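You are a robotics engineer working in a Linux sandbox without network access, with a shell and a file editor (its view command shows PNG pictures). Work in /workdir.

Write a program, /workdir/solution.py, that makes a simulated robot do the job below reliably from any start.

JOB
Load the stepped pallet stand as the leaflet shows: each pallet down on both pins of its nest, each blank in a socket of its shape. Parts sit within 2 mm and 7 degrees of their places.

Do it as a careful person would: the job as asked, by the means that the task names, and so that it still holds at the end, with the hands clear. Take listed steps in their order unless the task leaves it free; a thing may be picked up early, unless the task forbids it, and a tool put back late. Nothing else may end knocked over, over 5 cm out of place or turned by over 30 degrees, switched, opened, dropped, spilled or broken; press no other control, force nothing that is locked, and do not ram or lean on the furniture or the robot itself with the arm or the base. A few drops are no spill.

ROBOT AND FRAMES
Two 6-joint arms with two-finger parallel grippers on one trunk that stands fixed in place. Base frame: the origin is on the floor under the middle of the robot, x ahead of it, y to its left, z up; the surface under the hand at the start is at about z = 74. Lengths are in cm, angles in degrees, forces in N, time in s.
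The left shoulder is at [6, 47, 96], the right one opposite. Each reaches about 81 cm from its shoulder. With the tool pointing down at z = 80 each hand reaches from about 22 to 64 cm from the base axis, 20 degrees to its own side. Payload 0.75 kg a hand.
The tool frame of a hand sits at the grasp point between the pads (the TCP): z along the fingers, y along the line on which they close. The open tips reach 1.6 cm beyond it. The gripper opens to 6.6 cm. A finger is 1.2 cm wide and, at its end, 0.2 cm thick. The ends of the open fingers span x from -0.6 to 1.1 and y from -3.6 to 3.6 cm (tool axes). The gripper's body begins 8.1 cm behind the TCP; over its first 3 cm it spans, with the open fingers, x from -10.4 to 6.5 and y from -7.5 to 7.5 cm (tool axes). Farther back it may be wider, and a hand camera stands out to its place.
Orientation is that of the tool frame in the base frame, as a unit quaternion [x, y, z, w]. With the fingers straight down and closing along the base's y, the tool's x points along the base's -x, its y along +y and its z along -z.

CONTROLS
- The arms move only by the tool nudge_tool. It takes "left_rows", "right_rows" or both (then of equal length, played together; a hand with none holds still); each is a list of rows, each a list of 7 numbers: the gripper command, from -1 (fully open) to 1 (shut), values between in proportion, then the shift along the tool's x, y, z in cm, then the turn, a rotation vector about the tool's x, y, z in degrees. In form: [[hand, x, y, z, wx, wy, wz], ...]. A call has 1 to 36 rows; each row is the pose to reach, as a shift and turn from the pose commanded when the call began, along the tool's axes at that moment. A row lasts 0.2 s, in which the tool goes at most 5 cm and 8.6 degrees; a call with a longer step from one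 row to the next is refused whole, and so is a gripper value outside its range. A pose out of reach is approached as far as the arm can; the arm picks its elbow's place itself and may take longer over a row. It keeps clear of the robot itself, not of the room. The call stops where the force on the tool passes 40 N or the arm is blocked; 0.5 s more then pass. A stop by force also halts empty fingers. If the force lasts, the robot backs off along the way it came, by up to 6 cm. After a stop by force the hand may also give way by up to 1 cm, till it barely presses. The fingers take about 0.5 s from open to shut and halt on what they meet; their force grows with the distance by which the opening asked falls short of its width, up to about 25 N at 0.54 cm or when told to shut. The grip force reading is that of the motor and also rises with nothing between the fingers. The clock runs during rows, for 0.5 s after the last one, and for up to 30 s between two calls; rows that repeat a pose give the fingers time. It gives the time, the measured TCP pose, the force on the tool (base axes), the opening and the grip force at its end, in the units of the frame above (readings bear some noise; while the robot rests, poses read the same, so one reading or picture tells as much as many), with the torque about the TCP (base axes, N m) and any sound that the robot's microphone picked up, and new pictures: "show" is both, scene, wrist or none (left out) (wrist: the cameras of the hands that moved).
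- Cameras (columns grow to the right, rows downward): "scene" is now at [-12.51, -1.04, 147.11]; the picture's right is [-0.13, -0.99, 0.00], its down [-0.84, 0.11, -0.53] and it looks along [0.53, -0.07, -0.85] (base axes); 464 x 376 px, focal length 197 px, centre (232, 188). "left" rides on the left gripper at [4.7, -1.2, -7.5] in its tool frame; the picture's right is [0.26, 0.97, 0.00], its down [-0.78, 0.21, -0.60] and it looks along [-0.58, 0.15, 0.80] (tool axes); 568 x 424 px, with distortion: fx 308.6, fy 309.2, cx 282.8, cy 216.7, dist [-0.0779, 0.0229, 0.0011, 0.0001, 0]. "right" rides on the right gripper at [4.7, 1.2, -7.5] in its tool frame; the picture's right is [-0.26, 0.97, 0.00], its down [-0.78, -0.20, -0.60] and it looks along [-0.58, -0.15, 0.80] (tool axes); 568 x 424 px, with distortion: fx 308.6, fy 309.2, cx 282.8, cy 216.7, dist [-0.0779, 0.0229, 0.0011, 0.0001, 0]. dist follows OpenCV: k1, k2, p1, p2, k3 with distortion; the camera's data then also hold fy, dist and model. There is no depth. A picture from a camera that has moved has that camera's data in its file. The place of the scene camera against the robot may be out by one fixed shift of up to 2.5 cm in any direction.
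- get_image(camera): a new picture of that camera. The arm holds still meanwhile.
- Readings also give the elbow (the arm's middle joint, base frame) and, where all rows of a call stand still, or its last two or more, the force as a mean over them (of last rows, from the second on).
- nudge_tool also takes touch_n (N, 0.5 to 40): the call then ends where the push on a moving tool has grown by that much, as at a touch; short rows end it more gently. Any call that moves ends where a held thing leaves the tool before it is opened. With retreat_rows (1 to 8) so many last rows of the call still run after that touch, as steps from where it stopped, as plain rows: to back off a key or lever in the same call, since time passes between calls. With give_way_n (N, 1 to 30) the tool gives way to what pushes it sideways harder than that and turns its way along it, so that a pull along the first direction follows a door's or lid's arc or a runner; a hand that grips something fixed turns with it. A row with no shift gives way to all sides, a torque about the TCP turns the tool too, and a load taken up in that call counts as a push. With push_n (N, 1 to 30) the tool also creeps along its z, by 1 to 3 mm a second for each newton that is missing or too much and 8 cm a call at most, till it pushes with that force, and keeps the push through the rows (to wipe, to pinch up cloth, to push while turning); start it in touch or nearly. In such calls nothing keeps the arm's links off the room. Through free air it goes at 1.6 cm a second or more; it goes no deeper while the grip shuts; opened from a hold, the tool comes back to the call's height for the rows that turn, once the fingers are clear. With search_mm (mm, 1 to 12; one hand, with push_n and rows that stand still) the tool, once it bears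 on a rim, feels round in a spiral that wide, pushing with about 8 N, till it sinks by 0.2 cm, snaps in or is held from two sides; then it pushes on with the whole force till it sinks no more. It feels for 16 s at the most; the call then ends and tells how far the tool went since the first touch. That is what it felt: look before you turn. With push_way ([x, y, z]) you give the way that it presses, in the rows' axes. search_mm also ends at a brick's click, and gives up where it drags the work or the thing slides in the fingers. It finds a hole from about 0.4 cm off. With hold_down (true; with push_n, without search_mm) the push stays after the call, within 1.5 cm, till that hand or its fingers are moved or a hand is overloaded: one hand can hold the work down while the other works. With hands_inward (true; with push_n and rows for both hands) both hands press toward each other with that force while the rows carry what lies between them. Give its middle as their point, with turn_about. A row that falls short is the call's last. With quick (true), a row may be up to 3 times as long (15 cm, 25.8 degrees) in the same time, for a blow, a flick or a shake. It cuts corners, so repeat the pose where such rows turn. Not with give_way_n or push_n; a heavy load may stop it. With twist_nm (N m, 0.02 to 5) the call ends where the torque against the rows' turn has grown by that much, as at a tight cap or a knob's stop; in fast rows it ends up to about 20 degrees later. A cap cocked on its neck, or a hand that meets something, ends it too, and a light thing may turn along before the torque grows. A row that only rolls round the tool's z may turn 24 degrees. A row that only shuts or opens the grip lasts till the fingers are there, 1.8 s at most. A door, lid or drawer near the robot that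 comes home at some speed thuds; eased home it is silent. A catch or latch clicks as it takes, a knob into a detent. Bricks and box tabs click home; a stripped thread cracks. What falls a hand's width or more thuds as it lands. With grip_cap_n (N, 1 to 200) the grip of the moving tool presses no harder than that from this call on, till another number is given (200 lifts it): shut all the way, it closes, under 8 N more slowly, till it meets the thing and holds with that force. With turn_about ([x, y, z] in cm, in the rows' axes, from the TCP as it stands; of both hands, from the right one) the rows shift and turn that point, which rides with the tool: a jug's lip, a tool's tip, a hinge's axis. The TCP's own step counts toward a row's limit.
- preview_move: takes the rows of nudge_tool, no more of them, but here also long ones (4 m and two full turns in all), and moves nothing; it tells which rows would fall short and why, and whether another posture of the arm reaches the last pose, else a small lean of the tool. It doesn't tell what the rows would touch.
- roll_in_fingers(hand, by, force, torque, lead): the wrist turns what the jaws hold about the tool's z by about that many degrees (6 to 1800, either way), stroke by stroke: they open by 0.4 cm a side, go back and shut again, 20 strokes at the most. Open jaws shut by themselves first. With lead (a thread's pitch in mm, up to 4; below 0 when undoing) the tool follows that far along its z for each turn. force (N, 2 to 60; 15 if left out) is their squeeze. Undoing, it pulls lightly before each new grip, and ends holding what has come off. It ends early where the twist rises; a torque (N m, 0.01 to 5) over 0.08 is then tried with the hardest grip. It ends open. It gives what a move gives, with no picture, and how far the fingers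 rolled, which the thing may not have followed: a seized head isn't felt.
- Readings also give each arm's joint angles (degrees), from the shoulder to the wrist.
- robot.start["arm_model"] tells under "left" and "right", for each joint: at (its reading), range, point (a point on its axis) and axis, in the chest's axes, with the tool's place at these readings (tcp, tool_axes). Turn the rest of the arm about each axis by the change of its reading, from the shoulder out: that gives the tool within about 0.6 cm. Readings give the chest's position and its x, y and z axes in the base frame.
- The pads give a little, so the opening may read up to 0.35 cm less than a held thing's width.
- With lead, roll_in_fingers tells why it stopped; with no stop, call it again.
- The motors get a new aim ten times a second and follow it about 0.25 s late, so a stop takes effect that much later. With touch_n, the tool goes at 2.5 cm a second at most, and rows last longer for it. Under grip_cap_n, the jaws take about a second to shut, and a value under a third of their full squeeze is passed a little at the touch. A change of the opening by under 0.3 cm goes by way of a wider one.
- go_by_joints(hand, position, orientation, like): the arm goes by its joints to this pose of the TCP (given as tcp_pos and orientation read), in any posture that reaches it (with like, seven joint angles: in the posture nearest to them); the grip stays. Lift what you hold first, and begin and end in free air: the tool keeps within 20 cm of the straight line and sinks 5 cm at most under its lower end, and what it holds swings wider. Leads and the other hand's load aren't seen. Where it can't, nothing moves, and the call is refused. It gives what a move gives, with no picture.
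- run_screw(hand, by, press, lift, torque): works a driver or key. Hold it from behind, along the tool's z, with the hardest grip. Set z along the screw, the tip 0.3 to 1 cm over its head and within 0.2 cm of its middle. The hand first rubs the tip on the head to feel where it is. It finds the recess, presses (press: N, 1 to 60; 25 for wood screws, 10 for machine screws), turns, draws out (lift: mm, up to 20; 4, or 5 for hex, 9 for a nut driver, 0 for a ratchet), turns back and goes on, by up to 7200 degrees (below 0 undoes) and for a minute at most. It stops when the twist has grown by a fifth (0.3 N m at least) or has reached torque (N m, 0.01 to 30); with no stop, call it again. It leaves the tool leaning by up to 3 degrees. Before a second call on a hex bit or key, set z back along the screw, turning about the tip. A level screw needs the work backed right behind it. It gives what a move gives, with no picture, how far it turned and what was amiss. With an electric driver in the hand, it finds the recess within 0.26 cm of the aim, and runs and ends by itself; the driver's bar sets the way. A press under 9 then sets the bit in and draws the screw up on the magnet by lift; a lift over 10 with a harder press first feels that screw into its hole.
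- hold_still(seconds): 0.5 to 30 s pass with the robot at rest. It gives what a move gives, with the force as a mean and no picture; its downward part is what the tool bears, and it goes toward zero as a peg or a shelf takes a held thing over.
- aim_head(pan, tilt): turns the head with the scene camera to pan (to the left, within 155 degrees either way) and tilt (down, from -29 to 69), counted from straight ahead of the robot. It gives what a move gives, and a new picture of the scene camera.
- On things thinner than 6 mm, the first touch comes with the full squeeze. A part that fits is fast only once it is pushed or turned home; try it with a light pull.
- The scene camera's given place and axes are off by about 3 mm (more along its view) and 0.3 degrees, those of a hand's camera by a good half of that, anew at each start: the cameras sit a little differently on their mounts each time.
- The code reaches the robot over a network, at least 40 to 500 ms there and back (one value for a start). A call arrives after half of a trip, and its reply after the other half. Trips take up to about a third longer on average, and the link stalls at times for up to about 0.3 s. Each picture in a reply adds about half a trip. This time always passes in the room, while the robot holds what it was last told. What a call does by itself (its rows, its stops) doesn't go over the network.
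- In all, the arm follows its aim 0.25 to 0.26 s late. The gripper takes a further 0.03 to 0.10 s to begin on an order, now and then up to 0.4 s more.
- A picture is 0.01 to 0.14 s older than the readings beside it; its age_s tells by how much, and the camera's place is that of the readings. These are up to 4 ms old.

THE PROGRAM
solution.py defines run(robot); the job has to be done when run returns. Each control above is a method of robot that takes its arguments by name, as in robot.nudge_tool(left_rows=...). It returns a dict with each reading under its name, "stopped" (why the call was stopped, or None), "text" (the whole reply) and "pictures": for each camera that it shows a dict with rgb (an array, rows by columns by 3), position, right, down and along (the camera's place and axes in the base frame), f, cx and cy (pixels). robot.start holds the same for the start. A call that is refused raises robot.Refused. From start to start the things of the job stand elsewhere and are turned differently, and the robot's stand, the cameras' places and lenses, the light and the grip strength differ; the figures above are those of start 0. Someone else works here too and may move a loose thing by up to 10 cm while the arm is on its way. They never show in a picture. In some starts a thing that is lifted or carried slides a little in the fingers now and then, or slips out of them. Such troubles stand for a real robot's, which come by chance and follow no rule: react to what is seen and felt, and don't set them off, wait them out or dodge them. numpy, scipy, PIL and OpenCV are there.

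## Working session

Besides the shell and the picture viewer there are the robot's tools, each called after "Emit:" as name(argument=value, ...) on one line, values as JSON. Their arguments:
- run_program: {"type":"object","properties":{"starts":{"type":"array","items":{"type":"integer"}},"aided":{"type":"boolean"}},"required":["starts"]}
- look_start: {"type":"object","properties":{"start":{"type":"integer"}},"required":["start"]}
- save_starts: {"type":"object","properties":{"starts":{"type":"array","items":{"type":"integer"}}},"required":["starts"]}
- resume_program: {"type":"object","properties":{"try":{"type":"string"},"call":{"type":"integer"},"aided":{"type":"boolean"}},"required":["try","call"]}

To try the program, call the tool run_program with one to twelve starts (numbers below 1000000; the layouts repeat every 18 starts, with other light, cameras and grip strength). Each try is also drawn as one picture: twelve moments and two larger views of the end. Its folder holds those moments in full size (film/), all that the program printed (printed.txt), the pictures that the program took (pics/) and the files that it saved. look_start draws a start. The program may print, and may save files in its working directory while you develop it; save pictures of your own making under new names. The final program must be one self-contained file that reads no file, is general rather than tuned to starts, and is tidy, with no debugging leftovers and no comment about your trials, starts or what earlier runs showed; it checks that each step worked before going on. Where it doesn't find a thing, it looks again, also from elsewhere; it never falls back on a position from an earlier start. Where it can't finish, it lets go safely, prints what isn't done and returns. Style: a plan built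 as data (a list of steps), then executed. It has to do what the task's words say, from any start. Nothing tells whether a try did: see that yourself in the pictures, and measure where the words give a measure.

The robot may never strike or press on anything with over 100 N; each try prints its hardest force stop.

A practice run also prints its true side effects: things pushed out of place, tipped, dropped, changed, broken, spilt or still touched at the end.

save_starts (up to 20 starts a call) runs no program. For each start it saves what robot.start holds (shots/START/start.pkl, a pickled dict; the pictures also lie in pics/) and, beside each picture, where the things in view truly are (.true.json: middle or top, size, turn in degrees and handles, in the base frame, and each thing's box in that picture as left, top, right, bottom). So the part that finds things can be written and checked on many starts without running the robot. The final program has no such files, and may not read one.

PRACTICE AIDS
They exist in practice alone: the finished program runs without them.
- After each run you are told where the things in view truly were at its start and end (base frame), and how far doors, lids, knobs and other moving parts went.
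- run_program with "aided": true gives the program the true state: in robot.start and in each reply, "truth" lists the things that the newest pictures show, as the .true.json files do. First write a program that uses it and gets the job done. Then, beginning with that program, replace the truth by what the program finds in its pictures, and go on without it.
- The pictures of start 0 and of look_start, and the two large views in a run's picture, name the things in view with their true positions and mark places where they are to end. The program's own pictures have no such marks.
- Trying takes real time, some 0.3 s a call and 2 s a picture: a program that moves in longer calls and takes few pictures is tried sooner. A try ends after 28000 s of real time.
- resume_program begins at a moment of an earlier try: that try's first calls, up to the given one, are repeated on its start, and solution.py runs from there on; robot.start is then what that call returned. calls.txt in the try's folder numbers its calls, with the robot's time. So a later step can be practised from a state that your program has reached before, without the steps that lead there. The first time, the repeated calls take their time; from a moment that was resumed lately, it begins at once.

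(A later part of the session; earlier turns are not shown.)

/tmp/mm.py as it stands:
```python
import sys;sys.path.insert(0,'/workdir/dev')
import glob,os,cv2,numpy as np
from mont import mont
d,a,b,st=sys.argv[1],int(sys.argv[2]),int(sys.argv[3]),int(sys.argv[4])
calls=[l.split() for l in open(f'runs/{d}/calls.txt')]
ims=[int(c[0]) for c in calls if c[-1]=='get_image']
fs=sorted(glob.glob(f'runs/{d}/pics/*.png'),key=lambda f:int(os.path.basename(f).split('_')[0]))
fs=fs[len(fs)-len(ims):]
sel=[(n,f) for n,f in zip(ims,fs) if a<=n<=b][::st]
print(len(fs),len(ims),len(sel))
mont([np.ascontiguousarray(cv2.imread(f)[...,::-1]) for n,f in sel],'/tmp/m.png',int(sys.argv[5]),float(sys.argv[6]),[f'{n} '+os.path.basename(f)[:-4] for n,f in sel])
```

View /tmp/m.png

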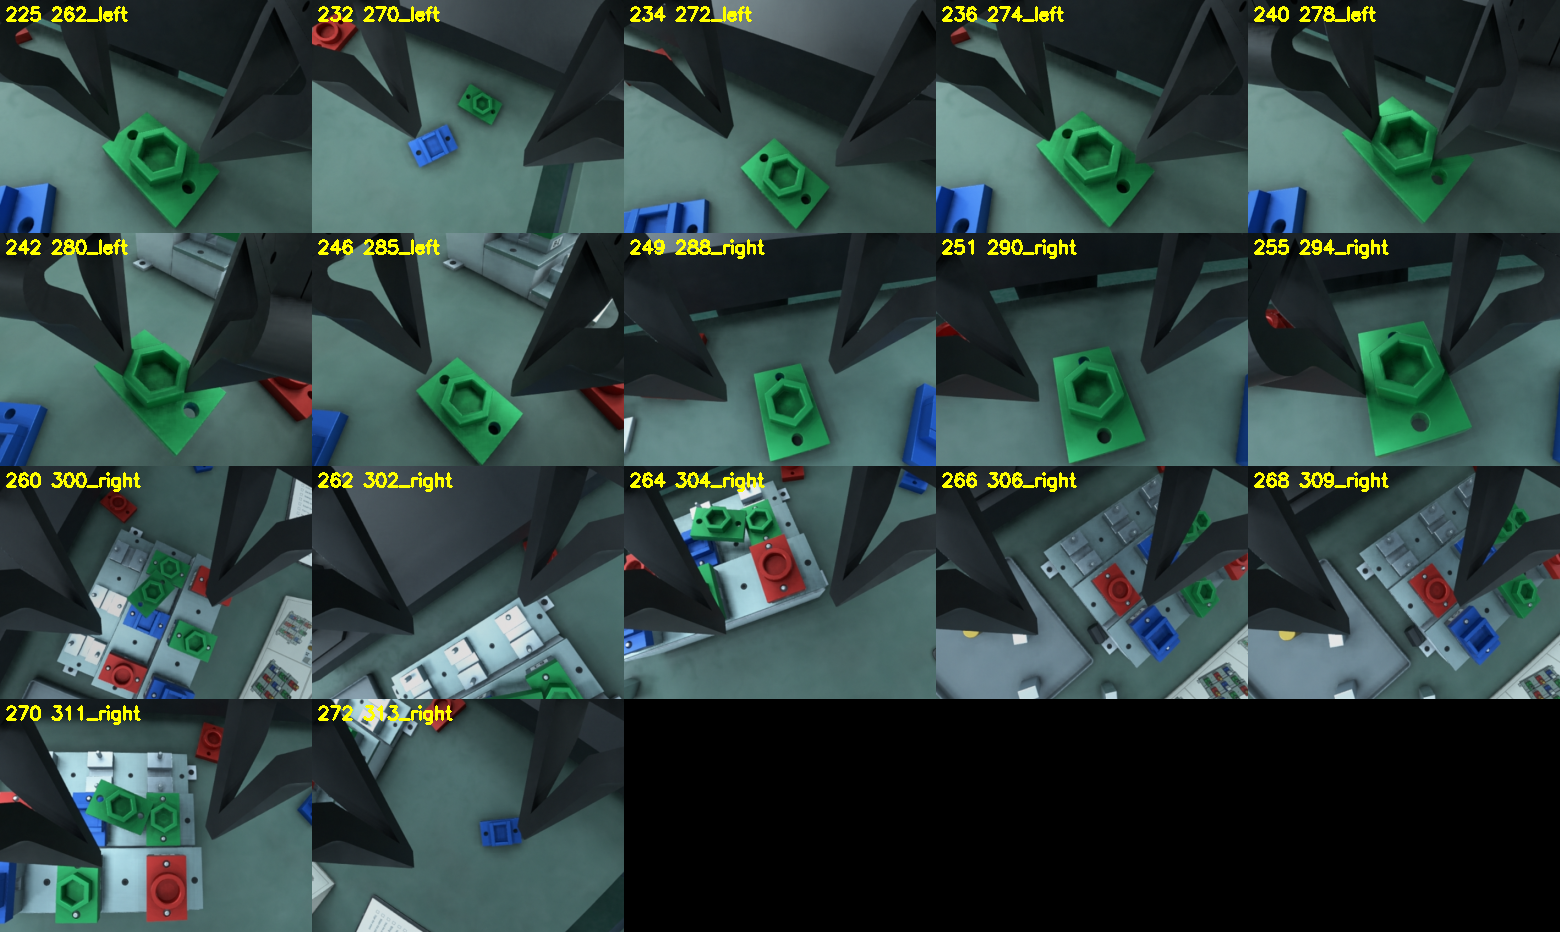

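```bash
cd /workdir && python3 /tmp/mm.py 022_start1014 470 545 1 7 0.4; cat src/35_find.py; cat src/45_room.py | head -70
```

```text
409 409 35
# ------------------------------------------------------------------ finding the stand and the leaflet

def blobs(mask, smallest):
    """The pixels of each patch of a mask."""
    count, labels, stats, _ = cv2.connectedComponentsWithStats(mask.astype(np.uint8))
    for k in range(1, count):
        left, top, width, height, area = stats[k]
        if area >= smallest:
            yield np.argwhere(labels[top:top + height, left:left + width] == k)[:, ::-1] + (left, top)


def on_level(view, camera, pixels, z):
    """Where the rays through some pixels meet a level plane."""
    rays = view.rays(pixels) @ camera[:3, :3].T
    return camera[:3, 3] + rays * ((z - camera[2, 3]) / np.minimum(rays[:, 2:], -0.02))


def screw_heads(view):
    grey = blurred(view.rgb.mean(axis=2), 0.8)
    around = cv2.morphologyEx(grey, cv2.MORPH_CLOSE, np.ones((25, 25)))
    heads = []
    for patch in blobs((grey < 0.6 * around) & view.free, 5):
        short, long = np.linalg.eigvalsh(np.cov(patch.T) + np.eye(2) / 12)
        if long < 7 * short and len(patch) > 9.5 * np.sqrt(short * long):
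            heads.append(patch.mean(axis=0))
    return np.reshape(heads, (-1, 2))


def find_stand(view, camera, bench):
    """The stand's pose in the camera's frame, from the pattern of its screw heads."""
    heads = screw_heads(view)
    if len(heads) < 5:
        return None
    guesses = {}
    for first, second in ((k, k + 1) for k in range(12) if k % 4 < 3):
        spots = on_level(view, camera, heads, bench + SCREWS[first, 2])
        links = spots[:, None] - spots[None]
        length = SCREWS[first, 1] - SCREWS[second, 1]
        for a, b in np.argwhere((abs(norm(links) - length) < 1.2) & (links[..., 1] > 0.5 * length)):
            yaw = np.degrees(np.arctan2(-links[a, b, 0], links[a, b, 1]))
            frame = (inverse(camera) @ pose((spots[a] + spots[b]) / 2, yaw * Z)
                     @ pose(-(SCREWS[first] + SCREWS[second]) / 2))
            misses = norm(view.pixels(carry(frame, SCREWS))[:, None] - heads)
            pairs = tuple((k, misses[k].argmin()) for k in range(12) if misses[k].min() < 9)
            if len(pairs) >= 5:
                guesses[pairs] = frame
    fits = []
    for pairs in sorted(guesses, key=len, reverse=True)[:5]:
        screws, matches = np.array(pairs).T

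        def misfit(step, frame=guesses[pairs], screws=screws, matches=matches):
            drawn = view.pixels(carry(frame @ pose(step[:3], step[3:]), SCREWS[screws]))
            return np.r_[(drawn - heads[matches]).ravel(), 0.2 * step]

        step = least_squares(misfit, np.zeros(6), loss="soft_l1").x
        fits.append(view.fit(STAND, guesses[pairs] @ pose(step[:3], step[3:]), [2] * 3 + [5] * 3, (5, 3, 2)))
    fits = [fit for fit in fits if fit.share > 0.5 and fit.count > 1100]
    return max(fits, key=lambda fit: (fit.share - 0.4) * fit.count, default=None)


def colour_masks(view):
    """Which pixels have the pallets' colours and that of brass."""
    hue, saturation, value = cv2.split(cv2.cvtColor(blurred(view.rgb / view.white, 0.8), cv2.COLOR_RGB2HSV))
    vivid = view.free & (saturation * value > 14)
    return {name: vivid & (abs(wrap(hue - middle)) < width) & (saturation > least)
            for name, middle, width, least in (("red", 356, 20, 0.4), ("green", 135, 20, 0.33),
                                               ("blue", 222, 20, 0.33), ("brass", 46, 22, 0.42))}


def read_leaflet(view, camera, bench):
    """The board's pose, and the pallet colour that its view from above gives each nest."""
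    masks = colour_masks(view)
    inks = blurred(np.dstack([masks[colour] for colour in BLANK_FOR]), 1)
    ends = carry(BOARD_FACE, [[plan_spot(*nest) + end * Y for end in (-0.72, 0.72)] for nest in NESTS])

    def inked(points):
        return inks[view.index(view.pixels(points))].mean(axis=-2)

    pixels = 2 * np.argwhere(widened(inks.max(axis=2) > 0.3, 6)[::2, ::2])[:, ::-1]
    if not len(pixels):
        return None
    guesses = []
    for yaw in range(-130, -49, 5):
        turned = pose(turn=yaw * Z)
        middle = carry(turned, ends.mean(axis=(0, 1)))
        feet = on_level(view, camera, pixels, bench + middle[2]) - middle
        on, between = (np.sqrt(inked(carry(inverse(camera), feet[:, None, None] + carry(turned, spots))).max(axis=2))
                       for spots in (ends, ends + PLAN_PITCH[0] / 2 * X))
        scores = (on - between).mean(axis=1)
        guesses.append((scores.max(), inverse(camera) @ pose(feet[scores.argmax()]) @ turned))
    fit = view.fit(BOARD, max(guesses, key=lambda guess: guess[0])[1], (2, 2, 0.5, 0.5, 0.5, 8), (20, 14, 8, 4, 2))
    shares = inked(carry(fit.pose, ends))
    colours = [list(BLANK_FOR)[k] for k in shares.argmax(axis=1)]
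    trace("leaflet", share=fit.share, shares=shares)  # DEV
    if fit.share > 0.55 and shares.max(axis=1).min() > 0.25 and all(colours.count(c) == 3 for c in BLANK_FOR):
        return camera @ fit.pose, dict(zip(NESTS, colours))
    return None
# ------------------------------------------------------------------ keeping clear

def skin(corners, spacing):
    """Points all over the convex hull of some corners."""
    points = []
    for a, b, c in np.asarray(corners)[ConvexHull(corners).simplices]:
        count = int(max(norm(a - b), norm(b - c), norm(c - a)) / spacing * 2) + 1
        points += [a + (i * (b - a) + j * (c - a)) / count for i in range(count + 1) for j in range(count + 1 - i)]
    points = np.array(points)
    chosen = list(corners)
    nearest = norm(points[:, None] - np.asarray(corners)).min(axis=1)
    while nearest.max() > 0.7 * spacing:
        chosen.append(points[nearest.argmax()])
        nearest = np.minimum(nearest, norm(points - chosen[-1]))
    return np.array(chosen)


def box(*spans):
    return np.array(list(itertools.product(*spans)), float)


BLADE_SKIN = skin(BLADE, 0.9)
FINGER_SKIN = np.vstack([BLADE_SKIN[BLADE_SKIN[:, 2] > -2.5], skin(BLADE, 1.6), skin(KNUCKLE, 2)])
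BODY_SKIN = np.vstack([skin(box(*spans), spacing) for *spans, spacing in (
    ((-2, 1.8), (-7.5, 7.5), (-10, -7.8), 1.8), ((1.8, 6.5), (-2.7, 2.7), (-10, -7.0), 1.8),
    ((-11, -3), (-2.3, 2.3), (-14.5, -9.6), 2), ((-3.3, 3.3), (-3.3, 3.3), (-23, -9.5), 2.8))])
PLATFORM = box((-20, 18.3), (-63, 63), (76, 84))


def fingers_skin(opening):
    return np.vstack([on_finger(FINGER_SKIN, side, opening) for side in (-1, 1)])


class Relief:
    """The height of everything on the bench, also widened by a few margins."""

    CELL, CORNER, CELLS = 0.25, np.array([-10.0, -125.0]), (480, 920)
    MARGINS = (0.0, 0.25, 0.75, 1.5, 2.5)

    def __init__(self, bench, solids):
        heights = np.full(self.CELLS, bench, np.float32)
        for corners in sorted(solids, key=lambda corners: corners[:, 2].max()):
            outline = np.rint(16 * (corners[:, :2] - self.CORNER)[:, ::-1] / self.CELL).astype(np.int32)
            cv2.fillConvexPoly(heights, cv2.convexHull(outline), float(corners[:, 2].max()), shift=4)
        self.bench = bench
        self.heights = [cv2.dilate(heights, disc(margin / self.CELL)) for margin in self.MARGINS]

    def under(self, points, level=0):
        cells = ((points[..., :2] - self.CORNER) / self.CELL + 0.5).astype(np.int32)
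        return self.heights[level][cells[..., 0].clip(0, self.CELLS[0] - 1), cells[..., 1].clip(0, self.CELLS[1] - 1)]

    def above(self, frames, points, level):
        """How far the lowest of some points, carried by each frame, is above what lies under it."""
        placed = points @ frames[:, :3, :3].transpose(0, 2, 1) + frames[:, None, :3, 3]
        return (placed[..., 2] - self.under(placed, level)).min(axis=1, initial=np.inf)

    def forearm_above(self, arm, tools):
        forearm = arm.linkage.forearm(tools)
        return (forearm[..., 2] - self.under(forearm, 4)).min(axis=1)

    def lack(self, arm, tools, load):
        """How much higher each pose would have to be for a hand and its load to pass at speed."""
        points = np.vstack([fingers_skin(arm.opening), load])
        lowest = (tools[:, 2, :3] @ points.T).min(axis=1) + tools[:, 2, 3]
        return np.max([1.6 - self.above(tools, points, 3), 2.2 - self.above(tools, BODY_SKIN, 4),
                       -self.forearm_above(arm, tools), self.bench + BLANK_HEIGHT + 1.2 - lowest], axis=0)

    def sidestep(self, arm, load):
        """The pose of a hand, moved a little away from walls that stand close beside its load."""
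        ways = at_height(polygon(1, 12), 0)
```

View /tmp/m.png

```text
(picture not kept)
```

```bash
cd /workdir && cat src/30_vision.py src/60_grasp.py; ls dev
```

```text
# ------------------------------------------------------------------ pictures

Fit = namedtuple("Fit", "pose share count spread")


def blurred(image, width):
    return cv2.GaussianBlur(image.astype(np.float32), (0, 0), width)


def disc(radius):
    return cv2.getStructuringElement(cv2.MORPH_ELLIPSE, (2 * int(radius) + 1,) * 2)


def widened(mask, radius):
    return cv2.dilate(mask.astype(np.uint8), disc(radius)) > 0


def slopes_of(tone):
    return [cv2.Scharr(tone, -1, *order, scale=1 / 32) for order in ((1, 0), (0, 1))]


def grain_of(tone, faint):
    """Edges as complex numbers: of size 0 to 1, at twice the angle of their normals."""
    right, down = slopes_of(tone)
    grain = np.square(right + 1j * down).sum(axis=2)
    return grain / (abs(grain) + faint ** 2)


class View:
    """One picture with its lens."""

    def __init__(self, picture):
        self.rgb = np.ascontiguousarray(picture["rgb"], dtype=np.uint8)
        self.size = np.array(self.rgb.shape[1::-1])
        self.focal = np.array([picture["f"], picture.get("fy", picture["f"])])
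        self.centre = np.array([picture["cx"], picture["cy"]])
        self.bend = np.asarray(picture.get("dist", np.zeros(5)), float)
        axes = np.array([picture["right"], picture["down"], picture["along"]]).T
        self.read = pose(picture["position"], turn_of(axes))
        self.free = np.ones(self.rgb.shape[:2], bool)
        self.white = np.ones(3)
        tone = 16 * np.sqrt(self.rgb + 8.0)
        tint = tone - tone.mean(axis=2, keepdims=True)
        self.tone = blurred(tone + 2 * tint / np.sqrt(1 + np.square(norm(tint) / 25))[..., None], 0.7)
        self.slopes = slopes_of(self.tone)

    def pixels(self, points):
        """Where points, given in the camera's frame, lie in the picture."""
        flat = np.clip(points[..., :2] / np.maximum(points[..., 2:], 0.05), -3, 3)
        x, y = flat[..., 0], flat[..., 1]
        k1, k2, p1, p2, k3 = self.bend
        r2 = np.minimum(x * x + y * y, 3.0)
        radial = 1 + r2 * (k1 + r2 * (k2 + r2 * k3))
        bent = np.stack([x * radial + 2 * p1 * x * y + p2 * (r2 + 2 * x * x),
                         y * radial + 2 * p2 * x * y + p1 * (r2 + 2 * y * y)], axis=-1)
        return bent * self.focal + self.centre

    def rays(self, pixels):
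        pixels = np.asarray(pixels, float).reshape(-1, 2)
        rays = at_height((pixels - self.centre) / self.focal, 1)
        for _ in range(8):
            rays[:, :2] += (pixels - self.pixels(rays)) / self.focal
        return unit(rays)

    def index(self, pixels):
        spots = np.clip(np.rint(pixels), 0, self.size - 1).astype(int)
        return spots[..., 1], spots[..., 0]

    def shows(self, pixels, border=3):
        return ((pixels >= border) & (pixels <= self.size - 1 - border)).all(axis=-1) & self.free[self.index(pixels)]

    def covered(self, solids):
        """The pixels that some convex solids take up, each given by its corners in the camera's frame."""
        mask = np.zeros(self.free.shape, np.uint8)
        for corners in solids:
            if np.ptp(corners, axis=0).max() > 12:
                parts = np.linspace(0, 1, 12)[:, None, None, None]
                corners = (corners + parts * (corners[:, None] - corners)).reshape(-1, 3)
            corners = corners[corners[:, 2] > 0.4 * norm(corners)]
            if len(corners) > 2:
                cv2.fillConvexPoly(mask, cv2.convexHull(np.rint(self.pixels(corners)).astype(np.int32)), 1)
        return mask > 0

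    def outline(self, shape, frame, others=()):
        """The visible edge points of a shape, with their pixels and normals."""
        eye = inverse(frame)[:3, 3]
        points, ways = shape.edges(eye)
        seen = carry(frame, points)
        keep = np.flatnonzero((seen[:, 2] > 2) & self.shows(self.pixels(seen)))
        for other, place in others:
            back = inverse(place)
            keep = keep[~other.hides(carry(back, seen[keep]), back[:3, 3], 0.08)]
        keep = keep[~shape.hides(points[keep], eye)]
        pixels = self.pixels(seen[keep])
        along = self.pixels(seen[keep] + 0.01 * ways[keep] @ frame[:3, :3].T) - pixels
        lengths = np.minimum(125 * norm(along) * seen[keep, 2] / self.focal[0], 1)
        spaced = np.diff(np.rint(np.cumsum(lengths)), prepend=0) > 0  # fewer points on edges that are seen end on
        normals = unit(along)[:, ::-1] * [-1, 1]
        return points[keep][spaced], pixels[spaced], normals[spaced]

    def contrast(self, pixels, normals):
        """The strength of the picture's edges across the normals, and along them."""
        grid = pixels.astype(np.float32)
        right, down = (cv2.remap(slope, grid, None, cv2.INTER_CUBIC) for slope in self.slopes)
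        nx, ny = normals[..., :1], normals[..., 1:]
        return norm(right * nx + down * ny), norm(right * ny - down * nx)

    def crossings(self, pixels, normals, reach):
        """Offsets and weights of the clearest edges met along each normal."""
        steps = np.arange(-reach - 1, reach + 1.1, 0.5 if reach < 5 else 1.0)
        probes = pixels[:, None] + steps[None, :, None] * normals[:, None]
        across, along = self.contrast(probes, normals[:, None].astype(np.float32))
        before, here, after = across[:, :-2], across[:, 1:-1], across[:, 2:]
        peak = (here > before) & (here >= after) & (here > 2 * along[:, 1:-1])
        peak &= self.shows(probes[:, 1:-1], 1)
        weight = np.where(peak & (here > 1.2), here ** 2 / (here ** 2 + 3.5 ** 2), 0)
        fine = 0.5 * (after - before) / np.maximum(2 * here - before - after, 1e-6)
        offset = steps[1:-1] + np.clip(fine, -1, 1) * (steps[1] - steps[0])
        best = np.argsort(-weight, axis=1)[:, :5]
        return np.take_along_axis(offset, best, 1), np.take_along_axis(weight, best, 1)

    def search(self, shape, guesses, span, others=()):
        """Slides guessed poses across the picture by up to span cm; gives where they match, best first."""
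        scale, half = 7, int(7 * (span + 7))
        middle = self.pixels(guesses[0][:3, 3])
        zoom = scale * max(guesses[0][2, 3], 5) / self.focal[0]
        warp, size = np.c_[zoom * np.eye(2), half - zoom * middle], (2 * half, 2 * half)
        tone = blurred(self.tone, 0.45 / zoom) if zoom < 0.7 else self.tone
        grain = grain_of(cv2.warpAffine(tone, warp, size, borderMode=cv2.BORDER_REPLICATE), 3)
        known = cv2.warpAffine(self.free.astype(np.uint8), warp, size) > 0
        layers = [np.where(known, np.maximum((grain * 1j ** (-k / 2)).real, 0) ** 2, 0.2) for k in range(8)]
        layers = np.array([blurred(layer, 1.0) for layer in layers])
        steps = np.arange(-int(scale * span / 2), int(scale * span / 2) + 1) * 2
        shifts = np.array(list(itertools.product(steps, steps)))
        matches = []
        for guess in guesses:
            _, pixels, normals = self.outline(shape, guess, others)
            if len(pixels) < 20:
                continue
            layer = np.rint(np.arctan2(normals[::2, 1], normals[::2, 0]) * 8 / np.pi).astype(int) % 8
            spots = (np.rint(half + zoom * (pixels[::2] - middle)).astype(int) + shifts[:, None]).clip(0, 2 * half - 1)
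            scores = layers[layer, spots[..., 1], spots[..., 0]].sum(axis=1) / (len(layer) + 10)
            before, after = self.rays([middle, middle + shifts[scores.argmax()] / zoom])
            matches.append((scores.max(), moved(guess, (after / after[2] - before / before[2]) * guess[2, 3])))
        return [frame for _, frame in sorted(matches, key=lambda match: -match[0])]

    def fit(self, shape, guess, slack, reaches=(8, 4, 2), others=(), anchor=None, axes=np.eye(3)):
        """Moves a shape from a guessed pose in the camera's frame onto the picture's edges.

        slack says how far it may stray from anchor, along and about the rows of axes (in its own frame).
        """
        frame, anchor = guess, guess if anchor is None else anchor
        springs = np.kron(np.eye(2), axes) / np.asarray(slack, float)[:, None]
        stiffness = springs.T @ springs
        for reach in reaches:
            points, pixels, normals = self.outline(shape, frame, others)
            if len(points) < 12:
                return Fit(guess, 0.0, 0, np.linalg.inv(stiffness))
            offsets, weights = self.crossings(pixels, normals, reach)
            motions = np.concatenate([np.broadcast_to(np.eye(3), (len(points), 3, 3)),
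                                      np.radians(np.cross(np.eye(3), points[:, None]))], axis=1)
            nudged = self.pixels(carry(frame, points[:, None] + 1e-3 * motions))
            slope = 1e3 * np.einsum("nkc,nc->nk", nudged - pixels[:, None], normals)
            for blur in reach * np.array([0.6, 0.6, 0.45, 0.45, 0.3, 0.3]):
                went = np.sum((self.pixels(carry(frame, points)) - pixels) * normals, axis=1)
                misses = offsets - went[:, None]
                belief = weights * np.exp(-0.5 * (misses / blur) ** 2)
                belief *= weights / (belief.sum(axis=1, keepdims=True) + 0.15)
                trust = 1 / (3 * blur ** 2)
                knowledge = trust * slope.T @ (slope * belief.sum(axis=1)[:, None]) + stiffness
                home = inverse(frame) @ anchor
                pull = trust * slope.T @ (belief * misses).sum(axis=1)
                step = np.linalg.solve(knowledge, pull + stiffness @ np.r_[home[:3, 3], turn_of(home)])
                frame = frame @ pose(step[:3], step[3:])
        tolerance = np.hypot(0.9, shape.bevel * self.focal[0] / max(frame[2, 3], 5))
        found = (weights * np.exp(-0.5 * (misses / tolerance) ** 2)).max(axis=1)
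        return Fit(frame, found.mean(), len(found), np.linalg.inv(knowledge))

    def match(self, kind, guess, slack, others, **springs):
        """Fits a part by its contour, and rates the fit by all its edges."""
        fit = self.fit(kind.contour, guess, slack, (5, 3, 2), others, **springs)
        whole = self.fit(kind.shape, fit.pose, [1e-3] * 6, (3,), others)
        return fit._replace(share=(fit.share + whole.share) / 2, count=whole.count)
# ------------------------------------------------------------------ choosing grasps

Grasp = namedtuple("Grasp", "tool width cost")  # tool is the tool's pose in the part's frame
Move = namedtuple("Move", "cost arm grasp opening goal")  # goal is the part's pose while it is held there
PAD = TIP - 0.3 * Z
PITCHES = (0, 10, 20, 30, 37.5, 45, 52.5, 60, 75, 90, 127.5, 135, 142.5, 160, 180)
ASKEW = unit(np.array([way for way in itertools.product((-1, 0, 1), repeat=3) if any(way)]))
TRANSFER = 10.0


def grasps_of(kind):
    """The ways to hold a part, short of those that its symmetry adds."""
    grasps, pinch = [], FINGERS_DOWN @ pose(-PAD)
    for bearing, width, low, high, cost in kind.holds:
        by_plate = width == BY_PLATE[1]
        for pitch in {wrap(sign * pitch) for pitch in PITCHES for sign in (-1, 1)}:
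            if abs(pitch) > (180 if by_plate else 90 if kind.is_blank else 53):
                continue
            sine, cosine = np.sin(np.radians(pitch)), np.cos(np.radians(pitch))
            inset = 0.3 + 0.5 * abs(sine * cosine) + 0.3 * abs(cosine)
            level = low + inset if cosine > 0.4 else (low + high) / 2
            contacts = [(-0.35 * sine ** 3 * kind.is_blank, level, 0)]
            if by_plate and 25 < abs(pitch) < 100:
                contacts.append((1.8 * np.sign(pitch), level, 3.6))
            if kind.is_blank and cosine > 0.4:
                contacts.append((contacts[0][0], 1.2, 3.6))
            grasps += [Grasp(pose(turn=(bearing - 90) * Z) @ pose((x, 0, z), pitch * Y) @ pinch, width, cost + extra)
                       for x, z, extra in contacts]
    if kind.is_blank:
        grasps += [Grasp(pose(turn=bearing * Z) @ pose(-back * Y, 90 * X) @ pinch, BLANK_HEIGHT, 1 + 5 * back)
                   for bearing in range(0, 720 // len(kind.twins), 10) for back in (0, 0.6)]
    else:
        grasps += [Grasp(pose((PIN_OFFSET, side, PLATE / 2), bearing * Z) @ pose(turn=90 * X) @ pinch, PLATE, 3)
                   for side, bearings in ((-1.2, range(15, 76, 15)), (1.2, range(90, 166, 15))) for bearing in bearings]
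    return grasps


GRASPS = {name: grasps_of(kind) for name, kind in KINDS.items()}


def strain(arm, tools):
    """How awkward each pose is for the arm by itself; infinite where it is out of the question."""
    lean, slant = np.degrees(np.arccos(np.clip(-tools[..., 2, 2], -1, 1))), abs(tools[..., 2, 1])
    leeway = arm.leeway(tools)
    cost = (lean / 32) ** 2 + 12 * slant + 3 * np.maximum(1 - leeway / 16, 0) ** 2
    return np.where((leeway > 2) & (lean < 63) & (slant < 0.4), cost, np.inf)


def crowding(arm, tools, width, relief):
    """The cost of the lack of room at each pose, and the opening with which the fingers best go there."""
    cost, opening = np.full(len(tools), np.inf), np.full(len(tools), width + 0.8)
    for play, costs in ((1.8, (np.inf, 3.5, 0.3, 0)), (0.8, (np.inf, 6, 2.5, 2.5))):
        left = np.flatnonzero(cost > 3)
        new = np.array(costs)[relief.room(arm, tools[left], width + play)]
        opening[left[new < cost[left]]] = width + play
        cost[left] = np.minimum(cost[left], new)
    return cost, opening


class Planner:
    """Finds the cheapest chain of grasps, with stops on the bench, that takes a part to its seat."""

    def __init__(self, world, arms, part, relief):
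        self.world, self.arms, self.part, self.relief = world, arms, part, relief
        self.ways = list(itertools.product(arms, GRASPS[part.name]))
        self.places, self.to_go, self.costs = np.zeros((0, 4, 4)), np.zeros(0), np.zeros((len(self.ways), 0))
        self.has_seat = self.has_stops = False

    def options(self, arm, grasp, places, tries=24, slop=0):
        """For each place: the cost of holding the part there, the symmetry used, and the fingers' opening."""
        twins = self.part.kind.twins
        tools = places[:, None] @ (twins @ grasp.tool)
        cost, opening = strain(arm, tools), np.zeros(tools.shape[:2])
        for mishap in self.world.mishaps:
            alike = np.einsum("...ij,ij", tools[..., :3, :3], mishap[:3, :3]) > 2.9
            cost += (norm(tools[..., :3, 3] - mishap[:3, 3]) < 3) * (1 + 4 * alike)
        cost[cost.argsort(axis=1).argsort(axis=1) >= tries] = np.inf
        able = np.isfinite(cost)
        if able.any():
            extra, opening[able] = crowding(arm, tools[able], grasp.width + 0.03 * slop, self.relief)
            cost[able] += extra
        best = cost.argmin(axis=1)
        return cost.min(axis=1), twins[best], opening[np.arange(len(places)), best]

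    def table(self, places, tries=24, slop=0):
        return np.array([self.options(arm, grasp, places, tries, slop)[0] for arm, grasp in self.ways])

    def aim_at(self, nest):
        self.places, self.to_go = self.world.stand @ [self.world.seat(self.part.kind, nest)], np.zeros(1)
        self.costs = self.table(self.places) + [[2 * grasp.cost] for _, grasp in self.ways]
        self.has_seat = True

    def allow_stops(self):
        """Adds places on the bench: as stops on the way to the seat, or as ends if there is none."""
        kind, end = self.part.kind, self.places[0] if self.has_seat else self.world.stand
        both = np.array([arm.linkage.shoulder for arm in self.arms])
        shoulders = [both[norm(both - place[:3, 3]).argmin()] for place in (self.part.pose, end)]
        upright = tilt_of(kind.nearest_twin(self.part.pose, np.eye(4))) < 20
        frames = attitudes(kind, kind.rests[:1 if upright else None], 22.5)
        stops = np.array([moved(frame, spot + kind.depth(frame) * Z) for spot in self.world.spots(self.part, shoulders)
                          for frame in frames])
        if self.has_stops or not len(stops):
            return
        self.has_stops = True
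        self.places = np.concatenate([self.places, stops])
        self.costs = np.hstack([self.costs, self.table(stops, 3)])
        self.to_go = np.r_[self.to_go, 5 * (abs(stops[:, 2, 2]) < 0.9) + (np.inf if self.has_seat else 0)]
        for _ in range(3):
            self.to_go = np.minimum(self.to_go, (self.costs + self.onward()[:, None]).min(axis=0))

    def onward(self):
        """For each way to hold the part, the cost of getting it from the hand to its end."""
        return (self.costs + self.to_go).min(axis=1, initial=np.inf) + [TRANSFER + grasp.cost for _, grasp in self.ways]

    def first_move(self, slop=0):
        """The best way to take the part; with slop, one in which the closing fingers turn it by so many degrees."""
        middle, tipping = self.part.middle, 0.7 if self.part.kind.is_blank else 0.35
        turns = np.unique(slop * ASKEW * (tipping, tipping, 1), axis=0)
        places = np.array([pose(middle, turn) @ pose(-middle) @ self.part.pose for turn in turns])
        totals = self.table(places, slop=slop) + self.onward()[:, None]
        way, place = np.unravel_index(totals.argmin(), totals.shape)
        arm, grasp = self.ways[way]
        _, twins, openings = self.options(arm, grasp, places[[place]], slop=slop)
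        return Move(totals.min(), arm, grasp._replace(tool=twins[0] @ grasp.tool), openings[0], places[place])

    def next_move(self, arm, grasp):
        """Where best to put the part as it is held now, and whether that is its seat."""
        shift, turn = gap(inverse(grasp.tool), arm.hold)
        slid = norm(shift) > 0.45 or norm(turn) > 4
        grasp = grasp._replace(tool=inverse(arm.hold)) if slid else grasp
        while True:
            costs, twins, openings = self.options(arm, grasp, pose(0.3 * slid * Z) @ self.places)
            costs[:int(self.has_seat)] += 2 * grasp.cost
            costs += self.to_go
            if costs.min(initial=np.inf) < np.inf:
                best = costs.argmin()
                move = Move(costs[best], arm, grasp, openings[best], self.places[best] @ twins[best])
                return move, best < self.has_seat
            count = len(self.places)
            self.allow_stops()
            if len(self.places) == count:
                return None, False
an2.py
an3.pkl
an3.py
an4.py
an5.py
ba0.py
cam0.pkl
coll.py
cov.py
crop.py
db.pkl
det.py
det2.py
ed.py
ends.py
ev.py
exp10.py
exp11.py
exp12.py
exp2.py
exp3.py
exp4.py
exp5.py
exp6.py
exp7.py
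exp8.py
exp9.py
expbase.py
feat.py
fit_bl.py
fit_fing.py
fit_pal.py
fit_stand.py
fr.py
hand.py
hold.py
hold2.py
hold3.py
hold4.py
hold5.py
lg.sh
lib.py
lint.py
lo.py
lo2.py
lo3.py
lo4.py
lodged.pkl
mc.py
mem.py
mont.py
moves.py
plan.py
rt.py
rt2.py
show.py
si.py
si2.py
si3.py
si9.py
sp0.py
sp1.py
sp2.py
sp3.py
sp4.py
sp5.py
sp6.py
sp7.py
spill.pkl
spillG.pkl
stuck0.pkl
stuck1.pkl
sum.sh
t.py
t2.py
tight.pkl
tight.py
tracer.py
wl.py
worlds.pkl
```

Emit:
save_starts(starts=[1014])

```text
shots/1014: start.pkl, pics/000_scene.true.json, pics/000_right.true.json, pics/000_left.true.json
```

```bash
cd /workdir && python3 /tmp/mm.py 022_start1014 545 625 1 7 0.4; cat src/20_models.py | sed -n 1,140p; head -50 dev/sp7.py; ls -la dev/*.pkl
```

```text
409 409 34
# ------------------------------------------------------------------ the things of the job

ROW_PITCH, ROW_RISE, COLUMN_PITCH, LOWEST_STEP = 8.2, 3.0, 10.0, 1.8
NEST_HEIGHT, PIN_OFFSET, PIN_HEIGHT = 1.8, 2.7, 1.4
PLATE, PALLET_HEIGHT, BLANK_HEIGHT = 1.2, 2.4, 3.4
SOCKET_DEPTH = PALLET_HEIGHT - PLATE
NESTS = [(row, column) for row in range(3) for column in range(3)]


def nest_pose(row, column):
    """The top of a nest in the stand's frame: x up the steps, z up from the bench."""
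    return pose(((row - 1) * ROW_PITCH, (1 - column) * COLUMN_PITCH,
                 LOWEST_STEP + row * ROW_RISE + NEST_HEIGHT))


SCREWS = np.array([((row - 1) * ROW_PITCH, y, LOWEST_STEP + row * ROW_RISE + 0.03)
                   for row in range(3) for y in (14.1, 5, -5, -14.1)])


def stand_shape():
    shape = Shape(0.3)
    for screw in SCREWS:
        shape.circle(screw, 0.43, 20)
    for row in range(3):
        x, z = (row - 1) * ROW_PITCH, LOWEST_STEP + row * ROW_RISE
        tread = rectangle(x - 4.28, x + (3.78 if row == 2 else 4.4), -15.19, 15.19)
        shape.slab(tread, 0, z).loop(tread, z)
    for x, y in itertools.product((-9.5, 9.5), (-15.8, 15.8)):
        lug = oblong(1.4, 1.4) + (x, y)
        shape.slab(lug, 0, 0.6).loop(lug, 0.6)
    for nest in NESTS:
        *middle, top = nest_pose(*nest)[:3, 3]
        foot, floor = top - NEST_HEIGHT, top - 1.22
        block, groove = oblong(3.48, 2.09) + middle, oblong(0.81, 2.09) + middle
        shape.slab(block, foot, floor).loop(block, foot)
        shape.uprights(block, foot, top)
        shape.loop(groove, floor)
        shape.uprights(groove, floor, top)
        for end in (-1, 1):
            pad = rectangle(end * 0.81, end * 3.48, -2.09, 2.09) + middle
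            pin = np.add(middle, (end * PIN_OFFSET, 0))
            shape.slab(pad, foot, top - 0.02).loop(pad, top - 0.02)
            shape.slab(polygon(0.39, 6) + pin, top, top + 1.1).barrel(pin, 0.39, top, top + 0.9)
            shape.circle((*pin, top), 0.39, 12)
            shape.circle((*pin, top + PIN_HEIGHT), 0.23, 8)
    return shape


def pallet_shape(outer, inner):
    """A plate with two holes and a socket; x runs through the holes."""
    shape = Shape(0.15)
    plate, top = PLATE - 0.04, PALLET_HEIGHT - 0.05
    shape.slab(oblong(3.59, 2.29), 0.02, plate).wall(oblong(3.59, 2.29), 0.02, plate)
    for end, z in itertools.product((-1, 1), (0.02, plate)):
        shape.circle((end * PIN_OFFSET, 0, z), 0.425, 24)
    for k in range(len(outer)):
        shape.slab(np.array([outer[k - 1], outer[k], inner[k], inner[k - 1]]), plate - 0.1, top)
    if len(outer) > 6:
        for radius, z in itertools.product((norm(outer[0]), norm(inner[0] + inner[1]) / 2), (plate, top)):
            shape.circle((0, 0, z), radius, 60)
        shape.barrel((0, 0), norm(outer[0]), plate, top)
    else:
        shape.wall(outer, plate, top)
        shape.wall(inner, plate, top)
    return shape


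def blank_shape(outline):
    """A prism with bevelled ends; its origin is its middle."""
    shape, end = Shape(0.12, 0.07), BLANK_HEIGHT / 2 - 0.05
    rim = outline * (1 - 0.04 / norm(outline))[:, None]
    shape.slab(rim, -end, end)
    if len(outline) > 6:
        for z in (-end, end):
            shape.circle((0, 0, z), norm(rim[0]), 60)
        shape.barrel((0, 0), norm(outline[0]), 0.05 - end, end - 0.05)
    else:
        for z in (-end, end):
            shape.loop(rim, z)
        shape.uprights(outline, 0.05 - end, end - 0.05)
    return shape


class Kind:
    """One sort of part.

    holds are the ways to pinch its sides: the bearing of the closing line, the width, the lowest and
    highest level that the fingertips may use, and a cost.  rests are the tilts at which it stays put.
    """

    def __init__(self, name, shape, turns, holds, rests, contour=None):
        self.name, self.shape, self.contour, self.holds = name, shape, contour or shape, holds
        corners = np.vstack(shape.corners)
        self.corners = corners[ConvexHull(corners).vertices]
        self.middle = (corners.min(axis=0) + corners.max(axis=0)) / 2
        self.radius = norm(corners - self.middle).max()
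        self.is_blank = norm(self.middle) < 0.1
        self.twins = np.array([pose(turn=360 / turns * k * Z) @ pose(turn=180 * flip * X)
                               for flip in range(1 + self.is_blank) for k in range(turns)])
        self.rests = [pose(turn=tilt) for tilt in ((0, 0, 0), *rests)]
        self.is_round = turns > 6

    def depth(self, frame):
        """How far its lowest point lies under its origin."""
        return -(self.corners @ frame[2, :3]).min() + (0.05 if self.is_blank else 0.02) * abs(frame[2, 2])

    def nearest_twin(self, frame, like):
        """Of the poses that look the same as frame, the one that is turned most like another."""
        twins = frame @ self.twins
        twin = twins[np.einsum("nij,ij->n", twins[:, :3, :3], like[:3, :3]).argmax()]
        return twin @ pose(turn=turn_of(inverse(twin) @ like) * Z) if self.is_round else twin


STAND = stand_shape()
TOPPLED = ((90, 0, 0), (0, 90, 0), (180, 0, 0))
BY_PLATE = (90, 4.6, 0, PLATE, 0)
ON_BOSS, OVER_SOCKET = (PLATE, PALLET_HEIGHT, 3), (-0.2, BLANK_HEIGHT / 2)
KINDS = {
    "red": Kind("red pallet", pallet_shape(polygon(1.83, 16), polygon(1.3, 16)), 2,
                [BY_PLATE] + [(bearing, 3.66, *ON_BOSS) for bearing in range(0, 180, 30)], TOPPLED),
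    "green": Kind("green pallet", pallet_shape(polygon(1.94, 6), polygon(1.32, 6)), 2,
                  [BY_PLATE] + [(bearing, 3.36, *ON_BOSS) for bearing in (30, 90, 150)], TOPPLED),
    "blue": Kind("blue pallet", pallet_shape(oblong(1.79, 2.07), oblong(1.16, 1.55)), 2,
                 [BY_PLATE, (0, 3.58, *ON_BOSS), (90, 4.14, *ON_BOSS)], TOPPLED),
    "brass": Kind("round blank", blank_shape(polygon(1.25, 24)), 24, [(90, 2.5, *OVER_SOCKET, 0)], TOPPLED[:1],
                  Contour(polygon(1.1, 48), BLANK_HEIGHT / 2, 0.15)),
    "steel": Kind("hexagon blank", blank_shape(polygon(1.27, 6)), 6,
                  [(90, 2.2, *OVER_SOCKET, 0), (0, 2.54, *OVER_SOCKET, 6)], TOPPLED[:1],
                  Contour(polygon(1.145, 6), BLANK_HEIGHT / 2, 0.1)),
    "aluminium": Kind("aluminium block", blank_shape(oblong(1.1, 1.5)), 2,
                      [(0, 2.2, *OVER_SOCKET, 0), (90, 3.0, *OVER_SOCKET, 0)], TOPPLED[:2],
                      Contour(oblong(0.95, 1.35), BLANK_HEIGHT / 2, 0.15))}
BLANK_FOR = {"red": "brass", "green": "steel", "blue": "aluminium"}

# The leaflet's board stands on the bench with x to its right; on its face, y runs upward.
BOARD_WIDTH, BOARD_HEIGHT = 42.5, 30.2
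BOARD_FACE = pose((-BOARD_WIDTH / 2, 0, -0.4), 61 * X)
PLAN_MIDDLE, PLAN_PITCH = np.array([34.8, 4.7]), np.array([2.95, 2.42])


from lib import *
R=pickle.load(open('/tmp/q0.pkl','rb'))+pickle.load(open('/tmp/q1.pkl','rb'))
ok=lambda f:f[0]>=.45 and f[2]<=.16 and f[3]<=.4 and f[4]<=6
print('share count across shift turn share2 merit seen fill clarity')
for r in R:
    if r[4]==0 and ok(r[5]): print(*r[:2],r[2][0],np.array(r[5]))
for t in(1,2):
  for n in KINDS:
    F=np.array([r[5] for r in R if r[4]==t and r[2]==n and (t==2 or r[5][7]>.6)])
    if len(F): print(t,n[:2],len(F),'%.2f'%np.mean([ok(f) for f in F]),np.percentile(F,0 if t==2 else 10,axis=0),np.percentile(F,100 if t==2 else 90,axis=0)[2:5])
-rw-r--r-- 1 agent agent    37108 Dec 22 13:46 dev/an3.pkl
-rw-r--r-- 1 agent agent     1094 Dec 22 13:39 dev/cam0.pkl
-rw-r--r-- 1 agent agent 33336876 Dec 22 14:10 dev/db.pkl
-rw-r--r-- 1 agent agent  5993661 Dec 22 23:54 dev/lodged.pkl
-rw-r--r-- 1 agent agent 18517408 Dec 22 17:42 dev/spill.pkl
-rw-r--r-- 1 agent agent     2557 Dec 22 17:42 dev/spillG.pkl
-rw-r--r-- 1 agent agent    13432 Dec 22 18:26 dev/stuck0.pkl
-rw-r--r-- 1 agent agent    13334 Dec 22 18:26 dev/stuck1.pkl
-rw-r--r-- 1 agent agent   581251 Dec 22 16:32 dev/tight.pkl
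-rw-r--r-- 1 agent agent 19936238 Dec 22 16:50 dev/worlds.pkl
```

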